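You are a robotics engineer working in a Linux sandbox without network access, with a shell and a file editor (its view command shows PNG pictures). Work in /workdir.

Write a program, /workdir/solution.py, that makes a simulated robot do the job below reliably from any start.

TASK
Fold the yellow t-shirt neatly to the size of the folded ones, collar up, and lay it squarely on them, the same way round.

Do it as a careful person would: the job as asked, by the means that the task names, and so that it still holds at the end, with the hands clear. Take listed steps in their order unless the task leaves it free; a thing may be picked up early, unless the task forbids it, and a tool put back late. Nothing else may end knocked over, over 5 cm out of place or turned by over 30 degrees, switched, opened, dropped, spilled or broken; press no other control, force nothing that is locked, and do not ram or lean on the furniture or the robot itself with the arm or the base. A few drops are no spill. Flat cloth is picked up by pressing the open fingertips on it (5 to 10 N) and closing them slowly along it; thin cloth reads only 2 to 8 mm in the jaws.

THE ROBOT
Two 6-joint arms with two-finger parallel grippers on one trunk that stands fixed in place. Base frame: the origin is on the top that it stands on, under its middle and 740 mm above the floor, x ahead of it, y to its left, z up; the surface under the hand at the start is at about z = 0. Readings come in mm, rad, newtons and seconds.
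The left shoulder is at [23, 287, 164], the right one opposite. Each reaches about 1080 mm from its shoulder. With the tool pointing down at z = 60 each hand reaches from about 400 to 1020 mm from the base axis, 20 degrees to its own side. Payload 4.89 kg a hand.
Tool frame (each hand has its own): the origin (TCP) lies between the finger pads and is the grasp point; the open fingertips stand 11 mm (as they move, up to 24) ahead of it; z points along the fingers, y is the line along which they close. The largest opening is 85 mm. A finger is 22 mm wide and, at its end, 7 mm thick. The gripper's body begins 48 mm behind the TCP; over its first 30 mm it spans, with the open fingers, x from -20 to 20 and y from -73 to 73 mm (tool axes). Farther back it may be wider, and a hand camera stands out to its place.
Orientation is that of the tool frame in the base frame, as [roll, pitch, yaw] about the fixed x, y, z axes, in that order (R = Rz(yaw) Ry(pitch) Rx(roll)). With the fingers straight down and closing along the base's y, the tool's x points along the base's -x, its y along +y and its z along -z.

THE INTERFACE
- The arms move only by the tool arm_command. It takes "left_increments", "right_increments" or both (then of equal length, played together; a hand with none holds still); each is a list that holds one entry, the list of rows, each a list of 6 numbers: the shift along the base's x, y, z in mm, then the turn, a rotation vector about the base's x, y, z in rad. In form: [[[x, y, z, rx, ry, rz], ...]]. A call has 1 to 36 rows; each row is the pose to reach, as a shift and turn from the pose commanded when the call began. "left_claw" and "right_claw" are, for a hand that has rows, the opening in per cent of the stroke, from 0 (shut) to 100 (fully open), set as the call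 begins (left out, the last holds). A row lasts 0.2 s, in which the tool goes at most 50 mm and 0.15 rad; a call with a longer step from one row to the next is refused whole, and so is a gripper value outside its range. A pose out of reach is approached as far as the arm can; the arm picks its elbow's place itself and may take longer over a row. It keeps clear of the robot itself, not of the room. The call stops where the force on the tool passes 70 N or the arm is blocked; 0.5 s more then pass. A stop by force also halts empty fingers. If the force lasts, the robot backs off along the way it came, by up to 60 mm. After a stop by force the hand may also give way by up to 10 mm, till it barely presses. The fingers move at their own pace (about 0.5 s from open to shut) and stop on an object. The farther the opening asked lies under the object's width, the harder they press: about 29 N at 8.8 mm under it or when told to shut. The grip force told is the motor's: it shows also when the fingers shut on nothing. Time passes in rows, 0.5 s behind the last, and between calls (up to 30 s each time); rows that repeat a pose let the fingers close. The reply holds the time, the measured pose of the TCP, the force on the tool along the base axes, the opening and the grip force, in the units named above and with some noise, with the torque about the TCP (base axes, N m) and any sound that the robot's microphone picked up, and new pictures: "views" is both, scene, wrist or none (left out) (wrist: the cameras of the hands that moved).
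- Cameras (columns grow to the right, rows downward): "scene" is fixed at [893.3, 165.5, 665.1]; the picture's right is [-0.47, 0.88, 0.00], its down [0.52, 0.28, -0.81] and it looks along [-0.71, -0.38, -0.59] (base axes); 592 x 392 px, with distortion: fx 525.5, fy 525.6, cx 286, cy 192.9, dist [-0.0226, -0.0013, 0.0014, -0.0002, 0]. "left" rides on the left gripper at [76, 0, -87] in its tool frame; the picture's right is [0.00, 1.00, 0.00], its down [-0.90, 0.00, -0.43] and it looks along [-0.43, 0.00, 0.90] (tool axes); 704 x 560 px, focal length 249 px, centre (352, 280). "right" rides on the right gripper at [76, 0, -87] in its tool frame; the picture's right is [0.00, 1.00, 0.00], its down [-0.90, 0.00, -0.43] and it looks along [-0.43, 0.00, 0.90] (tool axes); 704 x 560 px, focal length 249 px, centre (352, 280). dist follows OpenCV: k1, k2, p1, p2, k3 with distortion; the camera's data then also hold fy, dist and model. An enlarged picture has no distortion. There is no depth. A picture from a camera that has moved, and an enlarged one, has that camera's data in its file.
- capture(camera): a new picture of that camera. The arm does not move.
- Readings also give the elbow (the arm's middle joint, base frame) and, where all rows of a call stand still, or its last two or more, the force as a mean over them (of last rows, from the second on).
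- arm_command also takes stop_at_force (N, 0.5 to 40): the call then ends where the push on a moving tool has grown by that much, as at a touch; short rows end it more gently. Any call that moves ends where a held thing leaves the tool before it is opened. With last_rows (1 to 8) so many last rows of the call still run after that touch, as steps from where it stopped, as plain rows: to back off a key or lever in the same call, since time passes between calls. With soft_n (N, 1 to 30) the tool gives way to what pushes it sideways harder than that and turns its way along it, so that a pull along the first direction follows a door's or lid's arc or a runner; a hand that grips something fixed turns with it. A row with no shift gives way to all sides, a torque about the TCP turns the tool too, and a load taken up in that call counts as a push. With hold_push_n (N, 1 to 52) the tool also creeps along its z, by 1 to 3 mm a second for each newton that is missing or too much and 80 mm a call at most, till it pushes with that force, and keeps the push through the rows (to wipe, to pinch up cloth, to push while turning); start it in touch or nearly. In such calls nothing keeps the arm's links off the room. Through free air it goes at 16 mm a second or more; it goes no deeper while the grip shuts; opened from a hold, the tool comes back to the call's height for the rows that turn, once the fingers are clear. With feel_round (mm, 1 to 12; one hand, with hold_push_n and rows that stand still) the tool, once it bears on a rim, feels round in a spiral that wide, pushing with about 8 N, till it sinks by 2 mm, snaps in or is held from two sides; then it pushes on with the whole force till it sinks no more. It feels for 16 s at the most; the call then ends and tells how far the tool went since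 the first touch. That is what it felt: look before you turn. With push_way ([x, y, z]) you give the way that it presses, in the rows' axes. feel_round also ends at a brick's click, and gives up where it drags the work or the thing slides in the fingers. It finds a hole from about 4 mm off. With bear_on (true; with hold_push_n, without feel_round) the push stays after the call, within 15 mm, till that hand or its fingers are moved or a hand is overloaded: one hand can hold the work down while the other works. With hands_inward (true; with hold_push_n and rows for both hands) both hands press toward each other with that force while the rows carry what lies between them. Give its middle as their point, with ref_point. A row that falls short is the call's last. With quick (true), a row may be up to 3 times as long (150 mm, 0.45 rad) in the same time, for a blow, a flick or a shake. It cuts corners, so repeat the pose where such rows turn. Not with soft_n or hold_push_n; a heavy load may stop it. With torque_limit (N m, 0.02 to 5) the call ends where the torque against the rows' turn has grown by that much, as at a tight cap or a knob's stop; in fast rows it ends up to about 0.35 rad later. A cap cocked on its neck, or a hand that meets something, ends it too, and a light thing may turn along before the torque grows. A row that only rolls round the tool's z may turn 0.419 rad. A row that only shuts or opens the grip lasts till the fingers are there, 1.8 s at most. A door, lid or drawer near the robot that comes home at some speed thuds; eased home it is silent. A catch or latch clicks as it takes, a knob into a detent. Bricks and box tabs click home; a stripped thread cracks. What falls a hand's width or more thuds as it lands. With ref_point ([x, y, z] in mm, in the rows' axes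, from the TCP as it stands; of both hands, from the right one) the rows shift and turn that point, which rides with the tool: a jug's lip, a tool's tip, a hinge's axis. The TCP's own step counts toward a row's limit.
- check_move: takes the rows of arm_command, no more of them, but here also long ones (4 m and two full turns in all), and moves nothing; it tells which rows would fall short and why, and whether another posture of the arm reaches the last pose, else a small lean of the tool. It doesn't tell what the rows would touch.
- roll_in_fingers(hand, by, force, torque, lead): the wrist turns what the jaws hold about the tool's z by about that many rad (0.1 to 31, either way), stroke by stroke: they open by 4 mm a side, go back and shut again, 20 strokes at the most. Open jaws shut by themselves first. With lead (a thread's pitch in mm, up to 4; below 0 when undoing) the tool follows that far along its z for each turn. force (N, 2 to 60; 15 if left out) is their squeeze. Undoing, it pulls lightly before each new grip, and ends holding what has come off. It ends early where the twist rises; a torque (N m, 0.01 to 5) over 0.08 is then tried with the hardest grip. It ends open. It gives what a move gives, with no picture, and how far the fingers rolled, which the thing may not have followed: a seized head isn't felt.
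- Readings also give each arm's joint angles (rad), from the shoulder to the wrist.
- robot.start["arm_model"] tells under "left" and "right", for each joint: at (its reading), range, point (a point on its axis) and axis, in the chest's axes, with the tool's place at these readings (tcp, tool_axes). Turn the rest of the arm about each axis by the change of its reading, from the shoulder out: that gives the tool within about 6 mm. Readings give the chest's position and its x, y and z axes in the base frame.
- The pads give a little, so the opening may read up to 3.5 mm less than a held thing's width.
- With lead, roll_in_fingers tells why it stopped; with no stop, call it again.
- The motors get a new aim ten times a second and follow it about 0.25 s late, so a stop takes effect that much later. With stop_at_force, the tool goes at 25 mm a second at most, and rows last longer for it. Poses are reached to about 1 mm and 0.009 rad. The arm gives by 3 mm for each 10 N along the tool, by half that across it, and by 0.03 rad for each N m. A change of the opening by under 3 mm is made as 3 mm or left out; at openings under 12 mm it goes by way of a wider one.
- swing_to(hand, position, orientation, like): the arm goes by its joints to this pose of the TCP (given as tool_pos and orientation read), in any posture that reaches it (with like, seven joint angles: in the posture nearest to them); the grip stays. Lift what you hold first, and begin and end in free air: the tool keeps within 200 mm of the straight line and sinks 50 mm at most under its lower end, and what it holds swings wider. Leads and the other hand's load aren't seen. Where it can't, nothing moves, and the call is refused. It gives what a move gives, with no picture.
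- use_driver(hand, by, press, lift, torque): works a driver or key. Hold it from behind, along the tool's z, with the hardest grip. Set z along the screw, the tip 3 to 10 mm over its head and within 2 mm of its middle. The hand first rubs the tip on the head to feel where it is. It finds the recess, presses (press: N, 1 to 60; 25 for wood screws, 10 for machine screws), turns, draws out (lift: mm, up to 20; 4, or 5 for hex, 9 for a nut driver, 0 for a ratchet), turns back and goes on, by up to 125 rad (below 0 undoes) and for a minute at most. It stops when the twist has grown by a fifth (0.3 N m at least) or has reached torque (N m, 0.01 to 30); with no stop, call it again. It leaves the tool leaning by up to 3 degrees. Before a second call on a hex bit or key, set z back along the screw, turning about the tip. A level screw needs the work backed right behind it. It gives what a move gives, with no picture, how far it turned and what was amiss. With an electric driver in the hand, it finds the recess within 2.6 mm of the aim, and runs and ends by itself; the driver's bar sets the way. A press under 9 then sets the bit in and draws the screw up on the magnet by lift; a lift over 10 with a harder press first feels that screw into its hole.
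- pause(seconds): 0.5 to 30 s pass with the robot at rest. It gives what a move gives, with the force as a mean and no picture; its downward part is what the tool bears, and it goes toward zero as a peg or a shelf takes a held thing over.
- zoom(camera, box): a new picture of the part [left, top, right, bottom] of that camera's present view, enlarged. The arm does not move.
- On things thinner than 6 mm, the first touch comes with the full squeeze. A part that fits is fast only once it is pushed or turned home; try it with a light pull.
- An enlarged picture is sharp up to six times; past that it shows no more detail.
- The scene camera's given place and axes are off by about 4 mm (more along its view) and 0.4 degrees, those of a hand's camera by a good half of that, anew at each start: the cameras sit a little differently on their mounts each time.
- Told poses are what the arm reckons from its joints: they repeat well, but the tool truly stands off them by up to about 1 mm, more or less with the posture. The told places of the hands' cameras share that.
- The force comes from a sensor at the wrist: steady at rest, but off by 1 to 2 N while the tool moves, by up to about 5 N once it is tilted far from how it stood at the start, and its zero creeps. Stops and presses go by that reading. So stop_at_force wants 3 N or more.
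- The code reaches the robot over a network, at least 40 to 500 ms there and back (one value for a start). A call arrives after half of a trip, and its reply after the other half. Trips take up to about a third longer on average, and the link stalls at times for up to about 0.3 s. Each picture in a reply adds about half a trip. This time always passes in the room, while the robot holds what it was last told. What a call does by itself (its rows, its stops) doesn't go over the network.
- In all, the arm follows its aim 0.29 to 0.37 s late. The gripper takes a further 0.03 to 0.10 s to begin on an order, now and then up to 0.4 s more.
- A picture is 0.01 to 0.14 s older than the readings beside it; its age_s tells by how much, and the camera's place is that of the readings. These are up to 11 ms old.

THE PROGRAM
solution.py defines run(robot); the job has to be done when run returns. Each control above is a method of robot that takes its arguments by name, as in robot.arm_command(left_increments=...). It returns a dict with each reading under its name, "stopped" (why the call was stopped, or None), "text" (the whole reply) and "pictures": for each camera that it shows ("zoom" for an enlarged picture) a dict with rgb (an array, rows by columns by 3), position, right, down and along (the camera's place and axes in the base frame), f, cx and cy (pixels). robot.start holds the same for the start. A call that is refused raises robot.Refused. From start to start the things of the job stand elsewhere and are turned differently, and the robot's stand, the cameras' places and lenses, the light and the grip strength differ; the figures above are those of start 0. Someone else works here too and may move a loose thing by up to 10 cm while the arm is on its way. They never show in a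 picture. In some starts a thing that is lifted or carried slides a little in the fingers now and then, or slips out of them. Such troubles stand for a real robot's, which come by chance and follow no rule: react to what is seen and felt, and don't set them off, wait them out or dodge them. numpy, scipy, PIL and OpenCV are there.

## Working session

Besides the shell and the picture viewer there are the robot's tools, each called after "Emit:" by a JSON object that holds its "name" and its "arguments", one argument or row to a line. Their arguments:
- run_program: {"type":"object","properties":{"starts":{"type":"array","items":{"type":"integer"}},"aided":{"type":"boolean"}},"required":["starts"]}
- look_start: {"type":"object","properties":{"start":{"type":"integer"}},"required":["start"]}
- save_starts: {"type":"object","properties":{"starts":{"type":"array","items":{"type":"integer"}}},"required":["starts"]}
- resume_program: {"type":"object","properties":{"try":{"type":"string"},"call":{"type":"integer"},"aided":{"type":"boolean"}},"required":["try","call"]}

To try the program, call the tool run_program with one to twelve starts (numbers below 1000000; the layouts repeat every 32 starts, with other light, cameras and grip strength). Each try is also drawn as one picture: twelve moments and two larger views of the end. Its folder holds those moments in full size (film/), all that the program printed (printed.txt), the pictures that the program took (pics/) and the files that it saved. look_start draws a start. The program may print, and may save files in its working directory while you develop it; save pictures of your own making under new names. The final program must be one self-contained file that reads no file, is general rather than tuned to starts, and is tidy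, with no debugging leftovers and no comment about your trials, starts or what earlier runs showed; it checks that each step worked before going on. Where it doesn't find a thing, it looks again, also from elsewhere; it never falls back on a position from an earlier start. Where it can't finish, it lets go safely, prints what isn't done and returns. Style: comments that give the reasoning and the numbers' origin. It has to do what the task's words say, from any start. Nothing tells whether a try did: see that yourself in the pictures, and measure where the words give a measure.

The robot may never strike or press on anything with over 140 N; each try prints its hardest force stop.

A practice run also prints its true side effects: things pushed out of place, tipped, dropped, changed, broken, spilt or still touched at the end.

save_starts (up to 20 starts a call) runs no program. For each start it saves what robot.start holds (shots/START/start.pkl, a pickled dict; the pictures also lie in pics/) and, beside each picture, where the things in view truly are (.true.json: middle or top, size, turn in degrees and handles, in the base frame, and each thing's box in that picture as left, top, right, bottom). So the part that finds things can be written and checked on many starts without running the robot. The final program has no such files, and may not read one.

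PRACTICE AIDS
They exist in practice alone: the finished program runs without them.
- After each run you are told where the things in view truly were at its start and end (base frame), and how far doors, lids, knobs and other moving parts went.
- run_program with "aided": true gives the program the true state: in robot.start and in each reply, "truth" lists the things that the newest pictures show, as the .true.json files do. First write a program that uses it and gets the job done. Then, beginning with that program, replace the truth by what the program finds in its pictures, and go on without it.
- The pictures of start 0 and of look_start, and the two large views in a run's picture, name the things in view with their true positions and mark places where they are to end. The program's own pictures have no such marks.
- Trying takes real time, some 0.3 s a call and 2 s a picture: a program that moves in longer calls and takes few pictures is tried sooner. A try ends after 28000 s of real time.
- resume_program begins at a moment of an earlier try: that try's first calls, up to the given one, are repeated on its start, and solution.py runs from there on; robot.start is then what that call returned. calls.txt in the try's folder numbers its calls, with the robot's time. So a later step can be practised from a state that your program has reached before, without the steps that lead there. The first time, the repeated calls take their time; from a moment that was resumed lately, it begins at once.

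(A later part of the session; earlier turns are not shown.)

```bash
cd /workdir; wc -l src/*.py; cat src/p4_job.py
```

```text
   64 src/p0_head.py
  447 src/p1_arm.py
  244 src/p2_see.py
  142 src/p3_room.py
  683 src/p4_job.py
 1580 total
# ---------------------------------------------------------------- handling the cloth

AWKWARD = 1.15  # the most that Planner.awkwardness may be for a move to be worth planning
TURNS = np.radians(np.arange(0, 360, 15))
HEAPED = 80000.0  # a shirt that covers fewer mm2 than this, of 133 000, shows no usable outline
CLEAN_NECK = 2.8  # mm by which the outline of a collar that lies out may differ from the pattern
LENGTH = 425.0  # from the neck points to the hem, once the shirt has hung from its shoulders
SHOULDER = 150.0  # from the middle to the sleeve seams
# How far inside the pile's width each side is folded, at the sleeve and at the hem. The folds
# loosen by about that much while the package hangs from the hands.
SIDE_INSETS = {1: (10, 16), -1: (14, 13)}
END_INSET = 12.0  # the same for the fold across


def lean_to(way, degrees):
    """The lean that tips the gripper's body toward a way, so that the fingers trail."""
    return np.radians(degrees) * across(unit(way))


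class Grip:
    """A place to pinch, the heading along which the fingers close, and the cloth's top there."""

    def __init__(self, xy, closing, top=6.0, floor=0.0, tilt=(0.0, 0.0), twist=0.0):
        self.xy, self.top, self.floor, self.tilt = np.asarray(xy), top, floor, tilt
        self.yaw, self.twist = closing + twist - np.pi / 2, twist

    def approach(self):
        return [Pose(at(self.xy, self.floor + self.top + 70), self.yaw, wish=self.tilt),
                Pose(at(self.xy, self.floor + self.top + 10), self.yaw, "level", self.tilt),
                Pose(at(self.xy, self.floor + 3), self.yaw, "level", self.tilt)]


class Station:
    """A place for two hands that hold cloth between them: at v in a frame, either side of its axis."""

    def __init__(self, frame, v, z, span, wish=(0.0, 0.0)):
        self.frame, self.v, self.z, self.span, self.wish = frame, v, z, span, wish

    def bearing(self, side):
        """The heading from the right hand to the left one, if that is on this side of the frame."""
        return wrap(heading(side * self.frame.side) - np.pi / 2)

    def poses(self, side, yaws):
        """yaws: those of the hands when the line between them runs along y."""
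        return {hand: Pose(at(self.frame.place((sign * self.span / 2, self.v)), self.z),
                           yaws[hand] + self.bearing(side), wish=self.wish)
                for hand, sign in zip(HANDS, (side, -side))}


def frame_of(grips):
    """The frame midway between two grips, the first of which is on its positive side."""
    return Frame((grips[0].xy + grips[1].xy) / 2, heading(grips[0].xy - grips[1].xy) - np.pi / 2)


def carrying(grips, stations, first=0):
    """The ways that take two grips through stations, for each way of sharing them between the hands."""
    for side in (1, -1):
        held = dict(zip(HANDS, grips[::side]))
        bearing = Station(frame_of(grips), 0, 0, 0).bearing(side)
        yaws = {hand: grip.yaw - grip.twist - bearing for hand, grip in held.items()}
        poses = [station.poses(side, yaws) for station in stations]
        ways = {hand: held[hand].approach()[first:] + [pair[hand] for pair in poses] for hand in HANDS}
        if not crossed(ways):
            yield ways


def sharing(tracks):
    """Each way of giving one or two tracks to the hands."""
    options = (dict(zip(hands, tracks)) for hands in itertools.permutations(HANDS, len(tracks)))
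    return [ways for ways in options if not crossed(ways)]


def folding(grip, target, height, lean):
    """The track that turns a flap over. Its arch is lower than a half circle, so that the flap
    stays slack and does not lift the cloth under it."""
    way = target - grip.xy
    return grip.approach() + [
        Pose(at(grip.xy + way * (1 - np.cos(turn)) / 2,
                3 + (height - 3) * turn / np.pi + 0.38 * np.linalg.norm(way) * np.sin(turn)),
             grip.yaw, wish=lean_to(way, lean * turn / np.pi))
        for turn in np.radians([30, 60, 90, 120, 150, 180])]


def laying(frame, v, span, hang, drag):
    """Stations that lay a hanging cloth out with its held edge at v. Going down at 45 degrees pays
    it out as fast as it lands. The drag that pulls out the last wrinkles is over at a height of
    75 mm, before a part that droops ahead of the hands reaches the table and could be run over."""
    places = [(hang + drag + 20, hang + 35), (hang / 2 + drag, hang / 2 + 20), (20, 75), (0, 10)]
    return [Station(frame, v + ahead, z, span) for ahead, z in places]


class Job:
    def __init__(self, robot):
        self.room = Room(robot.start)
        self.hands = Hands(robot, self.room.walls)
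        self.planner = self.hands.planner
        self.eyes = Eyes(self.hands, self.room)
        self.spot = None  # where the shirt is thought to be
        self.goals = []  # (guessed cost, frame) of the places where it may be folded
        self.fold_costs = {}
        self.slide = 0  # how far the pile has to be slid out for both hands to reach it
        self.home = None  # where it stood, once it has been slid

    def find_pile(self):
        """Its widest outline is halfway up the top shirt."""
        pile = self.room.pile
        self.room.pile = Pile(self.eyes.look(pile and pile.centre, teal, PILE_TOP - 10))

    def slid(self):
        pile = self.room.pile
        return 0 if self.home is None else (pile.centre - self.home) @ pile.frame.down

    def find_shirt(self, height=4):
        shape = self.eyes.look(self.spot, yellow, height)
        self.spot = (shape.outline.min(0) + shape.outline.max(0)) / 2
        return shape

    # ---- single moves

    def follow(self, ways, **options):
        """A move that has to run to its end, with the cloth still in every hand that had it."""
        holding = [hand for hand in ways if self.hands.holds(hand)]
        stopped = self.hands.move(ways, **options)
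        if stopped or not all(map(self.hands.holds, holding)):
            raise Trouble(f"a move went wrong: {stopped or 'the cloth slipped out'}")

    def carry_on(self, ways, **options):
        """A move that goes on if the cloth slips out of a hand: what the other one holds is best
        laid down as planned, and the next picture shows what is left to do."""
        while True:
            holding = sum(map(self.hands.holds, ways))
            stopped = self.hands.move(ways, **options)
            if not stopped:
                return
            self.hands.stay(ways, 2)
            if sum(map(self.hands.holds, ways)) == holding:
                raise Trouble(f"a move went wrong: {stopped}")
            hand, way = next(iter(ways.items()))
            passed = np.argmin([np.linalg.norm(pose.tip - self.hands.pose(hand).tip) for pose in way])
            ways = {hand: way[min(passed + 1, len(way) - 1):] for hand, way in ways.items()}

    def pinch(self, plan, opening, thick=False):
        """Press the open fingertips on the cloth and shut them. Returns whether all hands hold it."""
        hands = list(plan.ways)
        self.hands.travel({hand: plan.ways[hand][1] if hand in hands else parked(hand) for hand in HANDS})
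        self.follow(plan.part(1, 1), opening=opening)
        self.hands.move(plan.part(2, 2), step=6, **({"stop_at_force": 5} if thick else {}))
        if thick:
            self.hands.stay(hands, 3, hold_push_n=8)
        self.hands.stay(hands, opening=0, hold_push_n=7)
        if all(map(self.hands.holds, hands)):
            return True
        self.hands.stay(hands, opening=opening)
        return False

    def let_go(self, hands, opening=26, sweep=None):
        """Open, and brush the ridge that the pinch made over in the direction of sweep."""
        self.hands.stay(hands, opening=opening)
        if sweep is not None:
            poses = {hand: self.hands.pose(hand) for hand in hands}
            ways = {hand: [Pose(p.tip + at(30 * unit(sweep), 6), p.yaw, wish=p.lean)]
                    for hand, p in poses.items()}
            from_pile = min(self.room.pile.distance(way[0].tip[:2]) for way in ways.values())
            if from_pile > opening and self.hands.plan(ways).gap >= LEAST_GAP:
                self.hands.move(ways, step=15)

    def stretch(self, span):
        """Draw the hands apart until the cloth is taut, at most to span. Returns their distance."""
        left, right = (self.hands.pose(hand) for hand in HANDS)
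        middle, half = (left.tip + right.tip) / 2, span / 2 * unit(left.tip - right.tip)
        self.hands.move({"left": [Pose(middle + half, left.yaw, wish=left.lean)],
                         "right": [Pose(middle - half, right.yaw, wish=right.lean)]},
                        step=6, stop_at_force=3)
        return np.linalg.norm(self.hands.pose("left").tip - self.hands.pose("right").tip)

    def put_down(self):
        """After a mishap: trail whatever is still held down onto free table and let it go."""
        holding = [hand for hand in HANDS if self.hands.holds(hand)]
        try:
            if holding:
                poses = {hand: self.hands.pose(hand) for hand in holding}
                self.spot = self.goals[0][1].place((0, 200))
                shift = self.spot - np.mean([pose.tip[:2] for pose in poses.values()], 0)
                for hand in set(HANDS) - set(holding):
                    self.hands.move({hand: [parked(hand)]}, opening=40)
                self.hands.move({hand: [Pose(at(p.tip[:2] + shift / 2, max(p.tip[2], 150)), p.yaw),
                                        Pose(at(p.tip[:2] + shift, 60), p.yaw)]
                                 for hand, p in poses.items()})
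        except Trouble:
            pass
        self.hands.stay(HANDS, opening=40)

    def withdraw(self):
        """Take hands that are still near the table up and away."""
        if min(self.hands.pose(hand).tip[2] for hand in HANDS) < 250:
            self.hands.travel({hand: parked(hand) for hand in HANDS})

    # ---- spreading the shirt out

    def folds_in(self, frame):
        """The options for each of the three folds, with the shirt lying face down in this frame."""
        sides = [[self.side_track(frame, side, uv) for uv in ((side * 190, 130), (side * 140, LENGTH - 18))]
                 for side in (1, -1)]
        return [self.halving_tracks(frame, [(60, LENGTH - 12), (-60, LENGTH - 12)])] + sides

    def carry_from(self, frame):
        """The plan for taking a package to the pile, were the shirt folded in this frame."""
        pile = self.room.pile.moved(self.slide - self.slid())
        length = pile.length - END_INSET
        return self.carrying_plan(Frame(frame.place((0, length)), frame.angle), length, pile.width - 50, pile)

    def fold_cost(self, frame):
        """How hard it is for the arms to finish the job from there; infinite if they cannot."""
        if frame not in self.fold_costs:
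            costs = []
            for tracks in self.folds_in(frame) + [None]:
                plan = self.planner.best_plan(sharing(tracks)) if tracks else self.carry_from(frame)
                costs.append(plan.cost if plan else np.inf)
                if not plan:
                    break
            self.fold_costs[frame] = (max(costs) + np.mean(costs)) / 2
        return self.fold_costs[frame]

    def choose_goals(self):
        """Places for the folds, each with a guess at its cost."""
        goals = []
        for frame in self.room.places(np.clip(PATTERN * (1, LENGTH / 405), (-215, 0), (215, LENGTH)), TURNS, overlap=15):
            guess = 0
            for tracks in self.folds_in(frame):
                if guess < AWKWARD:
                    guess = max(guess, self.planner.awkwardness(sharing([t[2::6] for t in tracks]), AWKWARD))
            if guess < AWKWARD:
                goals.append((guess, frame))
        if not goals:
            raise Trouble("there is no room to fold the shirt")
        goals.sort(key=lambda goal: goal[0])
        # Two hands can turn what they carry by little more than a quarter turn.
        facing = self.room.pile.frame.angle + np.pi
        goals = [goal for goal in goals if abs(wrap(goal[1].angle - facing)) < np.radians(115)]
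        for self.slide in self.room.slides():
            if any(self.carry_from(frame) for _, frame in goals[:4]):
                self.goals = goals
                return
        raise Trouble("the pile is out of reach")

    def lay_out(self, grips, choices, v, span, hang, drag, for_folding=False):
        """Lift the shirt by two grips, stretch it and lay it out in the cheapest frame within reach.
        choices: (cost, frame) pairs. Returns the frame, or None if none is within reach."""
        start, width = frame_of(grips), np.linalg.norm(grips[0].xy - grips[1].xy)

        def trial(cost, frame):
            stations = laying(frame, v, span, hang, drag)
            sheet = frame.place([(u, stations[0].v) for u in range(-150, 151, 30)])
            near_post = 0.01 * max(30 - self.room.from_posts(sheet).min(), 0)
            yield cost + near_post, None
            guess = self.planner.awkwardness(carrying(grips, [stations[0], stations[-1]], first=2), AWKWARD)
            yield cost + near_post + guess if guess < AWKWARD else np.inf, None
            # Full plans come out dearer than guesses, by some 0.3 each.
            if for_folding:
                cost = self.fold_cost(frame) - 0.3
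                yield cost + near_post + guess, None
            stations[:0] = [Station(start, 0, max(grip.floor for grip in grips) + 130, width),
                            Station(frame, stations[0].v, stations[0].z, width)]
            plan = self.planner.best_plan(carrying(grips, stations), together=[4])
            if plan:
                yield cost + near_post + plan.cost - 0.3, (plan, frame)

        plan, frame = cheapest([trial(*choice) for choice in choices]) or (None, None)
        if plan:
            note("lay", cost=plan.cost, fold=self.fold_costs.get(frame), angle=np.degrees(frame.angle), at=frame.origin)
        if plan and self.pinch(plan, 30, thick=any(grip.floor for grip in grips)):
            self.carry_on(plan.part(3, 4))
            slack = span - (self.stretch(span + 8) - 8)
            ways = plan.part(6)
            for left, right in zip(ways["left"], ways["right"]):
                inward = slack / 2 * unit(right.tip - left.tip)
                left.tip, right.tip = left.tip + inward, right.tip - inward
            self.carry_on(ways, step=40)
            self.let_go(HANDS)
            self.spot = frame.place((0, v + hang / 2))
            if for_folding:
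                self.fold_costs[frame] += 0.5
        return frame

    def lay_by_ends(self, shape):
        """Tips that lie far apart and low are mostly corners of the shirt rather than folds, and
        hanging from them it falls open. It is laid out along the table, away from the pile."""
        tips = shape.tips()
< truncated lines 296-412 >
... in spots]
        for chosen in (spots, tight, spots[:1], tight[:1]):
            if len(chosen) == 1 or np.linalg.norm(np.subtract(*chosen)) > 120:
                plan = self.planner.best_plan(sharing([self.side_track(frame, side, (side * u, v), height)
                                                       for u, v in chosen]))
                if plan:
                    return plan
        return None

    def fold_sides(self, shape, frame):
        """Fold each side over onto the back, by its sleeve and its hem corner, until nothing of
        it sticks out. Returns the silhouette and frame of the strip."""
        frame, half = on_axis(shape, frame), self.room.pile.width / 2
        for side, height in ((1, 15), (-1, 22)):
            for attempt in range(4):
                local, spots = frame.local(shape.outline) * (side, 1), []
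                upper, lower = local[local[:, 1] < 250], local[local[:, 1] >= 250]
                if upper[:, 0].max() > half + 21:
                    spots.append(upper[upper[:, 0] > upper[:, 0].max() - 2].mean(0) + (-17, 3))
                if lower[:, 0].max() > half + 21:
                    out = lower[lower[:, 0] > half + 15]
                    v = out[(out @ (1, 1)).argmax(), 1] - 18
                    spots.append(((side * shape.ends(frame, v=v)).max() - 12, v))
                note("side", side=side, spots=np.array(spots))
                if not spots:
                    break
                plan = self.side_plan(frame, side, spots, height)
                if attempt == 3 or not plan:
                    raise Trouble("a side cannot be folded in")
                if self.pinch(plan, 26):
                    self.carry_on(plan.part(3), step=32)
                    self.let_go(list(plan.ways), sweep=-side * frame.side)
                shape = self.find_shirt(8)
                moved, misfit = on_neck(shape, frame)
                note("neck", misfit=misfit, shift=frame.local(moved.origin))
                # The neck is found to about 4 mm; more than that, and the fold has dragged the shirt.
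                if misfit < CLEAN_NECK and np.linalg.norm(moved.origin - frame.origin) > 7:
                    hem = frame.place((0, LENGTH))
                    frame = Frame(moved.origin, heading(hem - moved.origin))
        return shape, frame

    # ---- onto the pile

    def halving_tracks(self, frame, spots):
        """This thicker pinch and bend bring the fold 15 mm farther in."""
        fold = self.room.pile.length - END_INSET
        return [folding(Grip(frame.place((u, v)), frame.angle, 20), frame.place((u, 2 * (fold + 15) - v)), 24, 35)
                for u, v in spots]

    def halve(self, shape, frame):
        """Fold the hem over to the shoulders. The fingers take the flaps with it. Returns the frame."""
        for _ in range(3):
            frame = centred(shape, frame)
            length = np.mean([shape.ends(frame, u=u)[1] for u in (-50, 0, 50)])
            note("strip", length=length, widths=np.array([shape.ends(frame, v=v) for v in (60, 150, 250, 380)]))
            spots = [(u, shape.ends(frame, u=u)[1] - 12) for u in shape.ends(frame, v=length - 28)[::-1] + (-20, 20)]
            plan = self.planner.best_plan(sharing(self.halving_tracks(frame, spots)))
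            if not plan:
                break
            if self.pinch(plan, 30, thick=True):
                self.carry_on(plan.part(3), step=32)
                self.let_go(HANDS, sweep=-frame.down)
                self.spot = frame.place((0, 110))
                return frame
            shape = self.find_shirt(8)
        raise Trouble("the hem cannot be taken")

    def carrying_plan(self, edge, length, span, pile, on_pile=False):
        """The plan that lifts the package by its folded edge, where the frame `edge` begins, and
        lays it on the pile, collar first. Coming from the table, it is turned over by that."""
        floor, way = (PILE_TOP, -1) if on_pile else (0, 1)
        start = Frame(edge.place((0, -12)), edge.angle + np.pi * on_pile)
        grips = [Grip(start.place((side * span / 2, 0)), start.angle, 35, floor) for side in (1, -1)]
        hang, end = PILE_TOP + length - 12, (pile.length + length) / 2 - 22
        # The grippers lean the way they go, unless that is toward the robot.
        wish = lean_to(pile.frame.down, 35 * (pile.frame.down[0] > 0))
        # Held by its fold, the hem half stands 55 mm out and would be run over. A quick move back
        # that lasts half a swing throws it to the collar end just as it touches down.
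        for back in (14, 24):
            landing = [(back + 150, hang + 30), (back + 75, hang + 25), (back, hang + 15), (back, hang - 33),
                       (back + 35, hang - 47), (back + 75, hang - 61), (152, PILE_TOP + 105),
                       (end, PILE_TOP + 22), (end + 14, PILE_TOP + 40), (end + 14, PILE_TOP + 100)]
            # The side that was folded last opens more as it hangs, so the landing begins 6 mm off.
            asides, leans = [-6] * 6 + [-3, 0, 0, 0], [0.5] * 6 + [0.7, 1, 1, 0.5]
            stations = [Station(start, -40 * way, floor + 130, span), Station(start, -100 * way, hang + 30, span)]
            stations += [Station(Frame(pile.frame.place((u, v)), pile.frame.angle + np.pi), 0, z, span, lean * wish)
                         for (v, z), u, lean in zip(landing, asides, leans)]
            plan = self.planner.best_plan(carrying(grips, stations), together=[5])
            if plan:
                return plan
        return None

    def package_plan(self, shape, frame, pile, on_pile=False):
        """The carrying plan for a package with this silhouette, whose collar end is at the frame."""
        ends = [shape.ends(frame, u=u)[1] for u in (55, -55)]
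        sides, length = shape.ends(frame, v=min(ends) - 30), np.mean(ends) - shape.ends(frame, u=0)[0]
        note("package", ends=np.array(ends), length=length, u=np.array([shape.ends(frame, v=v) for v in (60, 120, min(ends) - 30)]))
        edge = Frame(frame.place((sides.mean(), np.mean(ends) - 2)),
                     frame.angle - np.arctan2(ends[0] - ends[1], 110) / 2)
        # The fingers take it 15 mm inside its sides, or as near to that as the arms allow.
        plans = (self.carrying_plan(edge, length - 8 * on_pile, np.ptp(sides) - 30 + change, pile, on_pile)
                 for change in (0, 8, -10, -20))
        return next(filter(None, plans), None)

    def carry(self, plan):
        """Follow a carrying plan. Returns whether the package could be taken."""
        if not self.pinch(plan, 50, thick=True):
            return False
        note("landing")
        # It swings with a period of about four rows. Landing askew it would stay so, hence the
        # gentle pace and the rest before the landing.
        self.follow(plan.part(3, 5), step=30, ramp=4)
        self.hands.stay(HANDS, 8)
        self.spot = self.room.pile.centre
        self.hands.swing(plan.points(6, 10))
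        self.follow(plan.part(11, 12), step=26, ramp=3)
        self.hands.stay(HANDS, opening=36)
        self.hands.move(plan.part(13), step=20)
        return True

    def reach_pile(self, places, opening, tilt=(0.0, 0.0)):
        """Plan one hand's way through places (v, z) along the pile's middle, and go to the second."""
        frame = self.room.pile.frame
        plan = self.planner.best_plan(sharing([[Pose(at(frame.place((0, v)), z), frame.angle, "level", tilt)
                                                for v, z in places]]))
        if not plan:
            raise Trouble("the pile is out of reach")
        self.hands.travel({hand: plan.ways[hand][1] if hand in plan.ways else parked(hand) for hand in HANDS})
        self.hands.stay(plan.ways, opening=opening)
        self.follow(plan.part(1, 1), step=25)
        return plan

    def slide_out(self, distance):
        """Under fingertips that press with 15 N the folded shirts slide together, lagging by 4 mm."""
        top, end = PILE_TOP - 10, 144 + distance  # open fingertips stand 10 mm higher than shut ones
        plan = self.reach_pile([(140, 120), (140, top + 14), (140, top - 8), (end, top), (end, 120)], 60)
        self.home = self.room.pile.centre if self.home is None else self.home
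        self.hands.move(plan.part(2, 2), step=6, stop_at_force=5)
        self.hands.stay(plan.ways, 3, hold_push_n=15)
        self.hands.move(plan.part(3, 3), step=6, hold_push_n=15)
        self.hands.move(plan.part(4))
        self.room.pile = self.room.pile.moved(distance)

    def slide_back(self):
        """Push the pile home from its folded end, with the fingertips under the new shirt's edge."""
        def middle():
            near = pile.distance(GRID) < 130
            return self.eyes.look(pile.centre, lambda rgb: near & (yellow(rgb) | teal(rgb)), PILE_TOP).centre

        for _ in range(3):
            if self.slid() < 20:
                return
            pile = self.room.pile
            before, start, end = middle(), pile.length + 40, pile.length - 2 - self.slid()
            plan = self.reach_pile([(start, 120), (start, -4), (end, -4), (end + 20, -4), (end + 35, 120)],
                                   85, lean_to(pile.frame.down, 32))
            self.hands.move(plan.part(2, 2), step=8, stop_at_force=20)
            self.hands.move(plan.part(3), step=25)
            self.room.pile = pile.moved((middle() - before) @ pile.frame.down)
            self.spot = self.room.pile.centre
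            note("slid", left=self.slid())
        if self.slid() >= 20:
            raise Trouble("the pile is not back in its place")

    def stack(self, frame):
        """Carry the package to the pile. If both hands cannot get there, the pile is slid out first."""
        for _ in range(4):
            self.find_pile()
            pile, shape = self.room.pile, self.find_shirt(15).hull()
            # It will grow by some 10 mm each way when it is turned over.
            size = np.ptp(frame.local(shape.outline), axis=0) + 10
            if np.abs(size - (pile.width, pile.length)).max() > 40:
                raise Trouble("the folded shirt is not the size of the others")
            for distance in self.room.slides()[self.slide > 0 and self.home is None:]:
                plan = self.package_plan(shape, frame, pile.moved(distance))
                if plan:
                    break
            else:
                break
            if distance:
                self.slide_out(distance)
            elif self.carry(plan):
                return
        raise Trouble("the folded shirt cannot be taken to the pile")

    def inspect(self):
        """The shirt's silhouette on the pile, and what is wrong with it, if anything."""
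        shape = self.find_shirt(PILE_TOP + 14)
        note("result", **measures(shape, self.room.pile))
        return shape, flaw_of(shape, self.room.pile)

    def fold_and_stack(self):
        """One go at the job. Returns what is wrong with the outcome, if anything."""
        if not self.goals:
            self.find_pile()
            note("room", table=self.room.table, pile=self.room.pile.centre, angle=np.degrees(self.room.pile.frame.angle), size=np.array([self.room.pile.width, self.room.pile.length]))
            self.choose_goals()
            note("goals", slide=self.slide, n=len(self.goals), best=np.array([[c * 100, np.degrees(f.angle), *f.place((0, 207))] for c, f in self.goals[:3]]))
        self.stack(self.halve(*self.fold_sides(*self.spread())))
        shape, flaw = self.inspect()
        # Lifting it off and landing it again cures a skew, and costs far less than a new fold.
        if flaw:
            pile = self.room.pile
            plan = self.package_plan(shape.hull(), pile.frame, pile, on_pile=True)
            if plan and self.carry(plan):
                shape, flaw = self.inspect()
        return flaw

    def take_off(self):
        """Lift the shirt off the pile by a neck point, where no other layer lies under it."""
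        shape = self.find_shirt(PILE_TOP + 6)
        self.lay_by_one(shape, self.room.pile.frame.place([(51, -25), (-51, -25), (95, 0), (-95, 0)]))


def centred(shape, frame):
    """The frame moved and turned so that it runs down the middle of a strip from its neck points."""
    top, bottom = (np.mean([shape.ends(frame, v=v + step) for step in (-10, 0, 10)]) for v in (65, 365))
    frame = Frame(frame.place((top - (bottom - top) * 65 / 300, 0)), frame.angle + np.arctan2(bottom - top, 300))
    return Frame(frame.place((0, np.mean([shape.ends(frame, u=u)[0] for u in (-51, 0, 51)]) - 6)), frame.angle)


def on_axis(shape, frame):
    """The frame turned so that it runs from the neck to the middle of the hem."""
    hem = np.mean([shape.ends(frame, v=v) for v in (320, 340, 360)])
    return Frame(frame.origin, frame.angle + np.arctan2(hem, 340))


def lies_flat(shape, frame):
    """Flat, the shirt covers 133 000 mm2, with both shoulders and both hem corners in place."""
    if shape.area < 124000 or shape.ends(frame, u=0)[1] < LENGTH - 22:
        return False
    frame = on_axis(shape, frame)
    spots = [(side * u, v) for side in (1, -1) for u, v in ((155, 120), (120, 385))]
    return sample(shape.depth, frame.place(spots)).min() > 0


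def flaw_of(shape, pile):
    """What the task's measures find wrong with a shirt on the pile, or None."""
    local, size = pile.frame.local(shape.outline), np.array([pile.width, pile.length])
    low, high = local.min(0), local.max(0)
    if np.abs(high - low - size).max() > 25:
        return "the shirt is not the size of the others"
    # A strip 25 mm wide of the shirt below would show as 5000 mm2.
    edges = np.array([low, high - size]) + (pile.width / 2, 0)
    if np.abs(edges).max() > 24 or shape.bare_area > 5000:
        return "the shirt does not lie squarely on the pile"
    sides = np.array([shape.ends(pile.frame, v=v) for v in range(55, 196, 10)]) * (-1, 1)
    if (sides - np.median(sides, 0)).max() > 15:
        return "something sticks out of the folded shirt"
    middle = Frame(pile.frame.place(((low[0] + high[0]) / 2, low[1])), pile.frame.angle)
    neck, misfit = on_neck(shape, middle)
    if shape.print_area < 800 or misfit > 7 or abs(middle.local(neck.origin)[0]) > 25:
        return "the collar does not show in the middle on top"
    return None


def run(robot):
    job, undone, stacked = Job(robot), [], False
    for _ in range(3):
        try:
            if stacked:
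                stacked = False
                job.take_off()
            flaw, stacked = job.fold_and_stack(), True
        except Trouble as trouble:
            note("trouble", why=trouble)
            flaw = trouble
            job.put_down()
        if not flaw:
            break
    else:
        undone.append(flaw)
    for step in (job.slide_back, job.withdraw):
        try:
            step()
        except Trouble as trouble:
            undone.append(trouble)
    for what in undone:
        print("Not done:", what)
```

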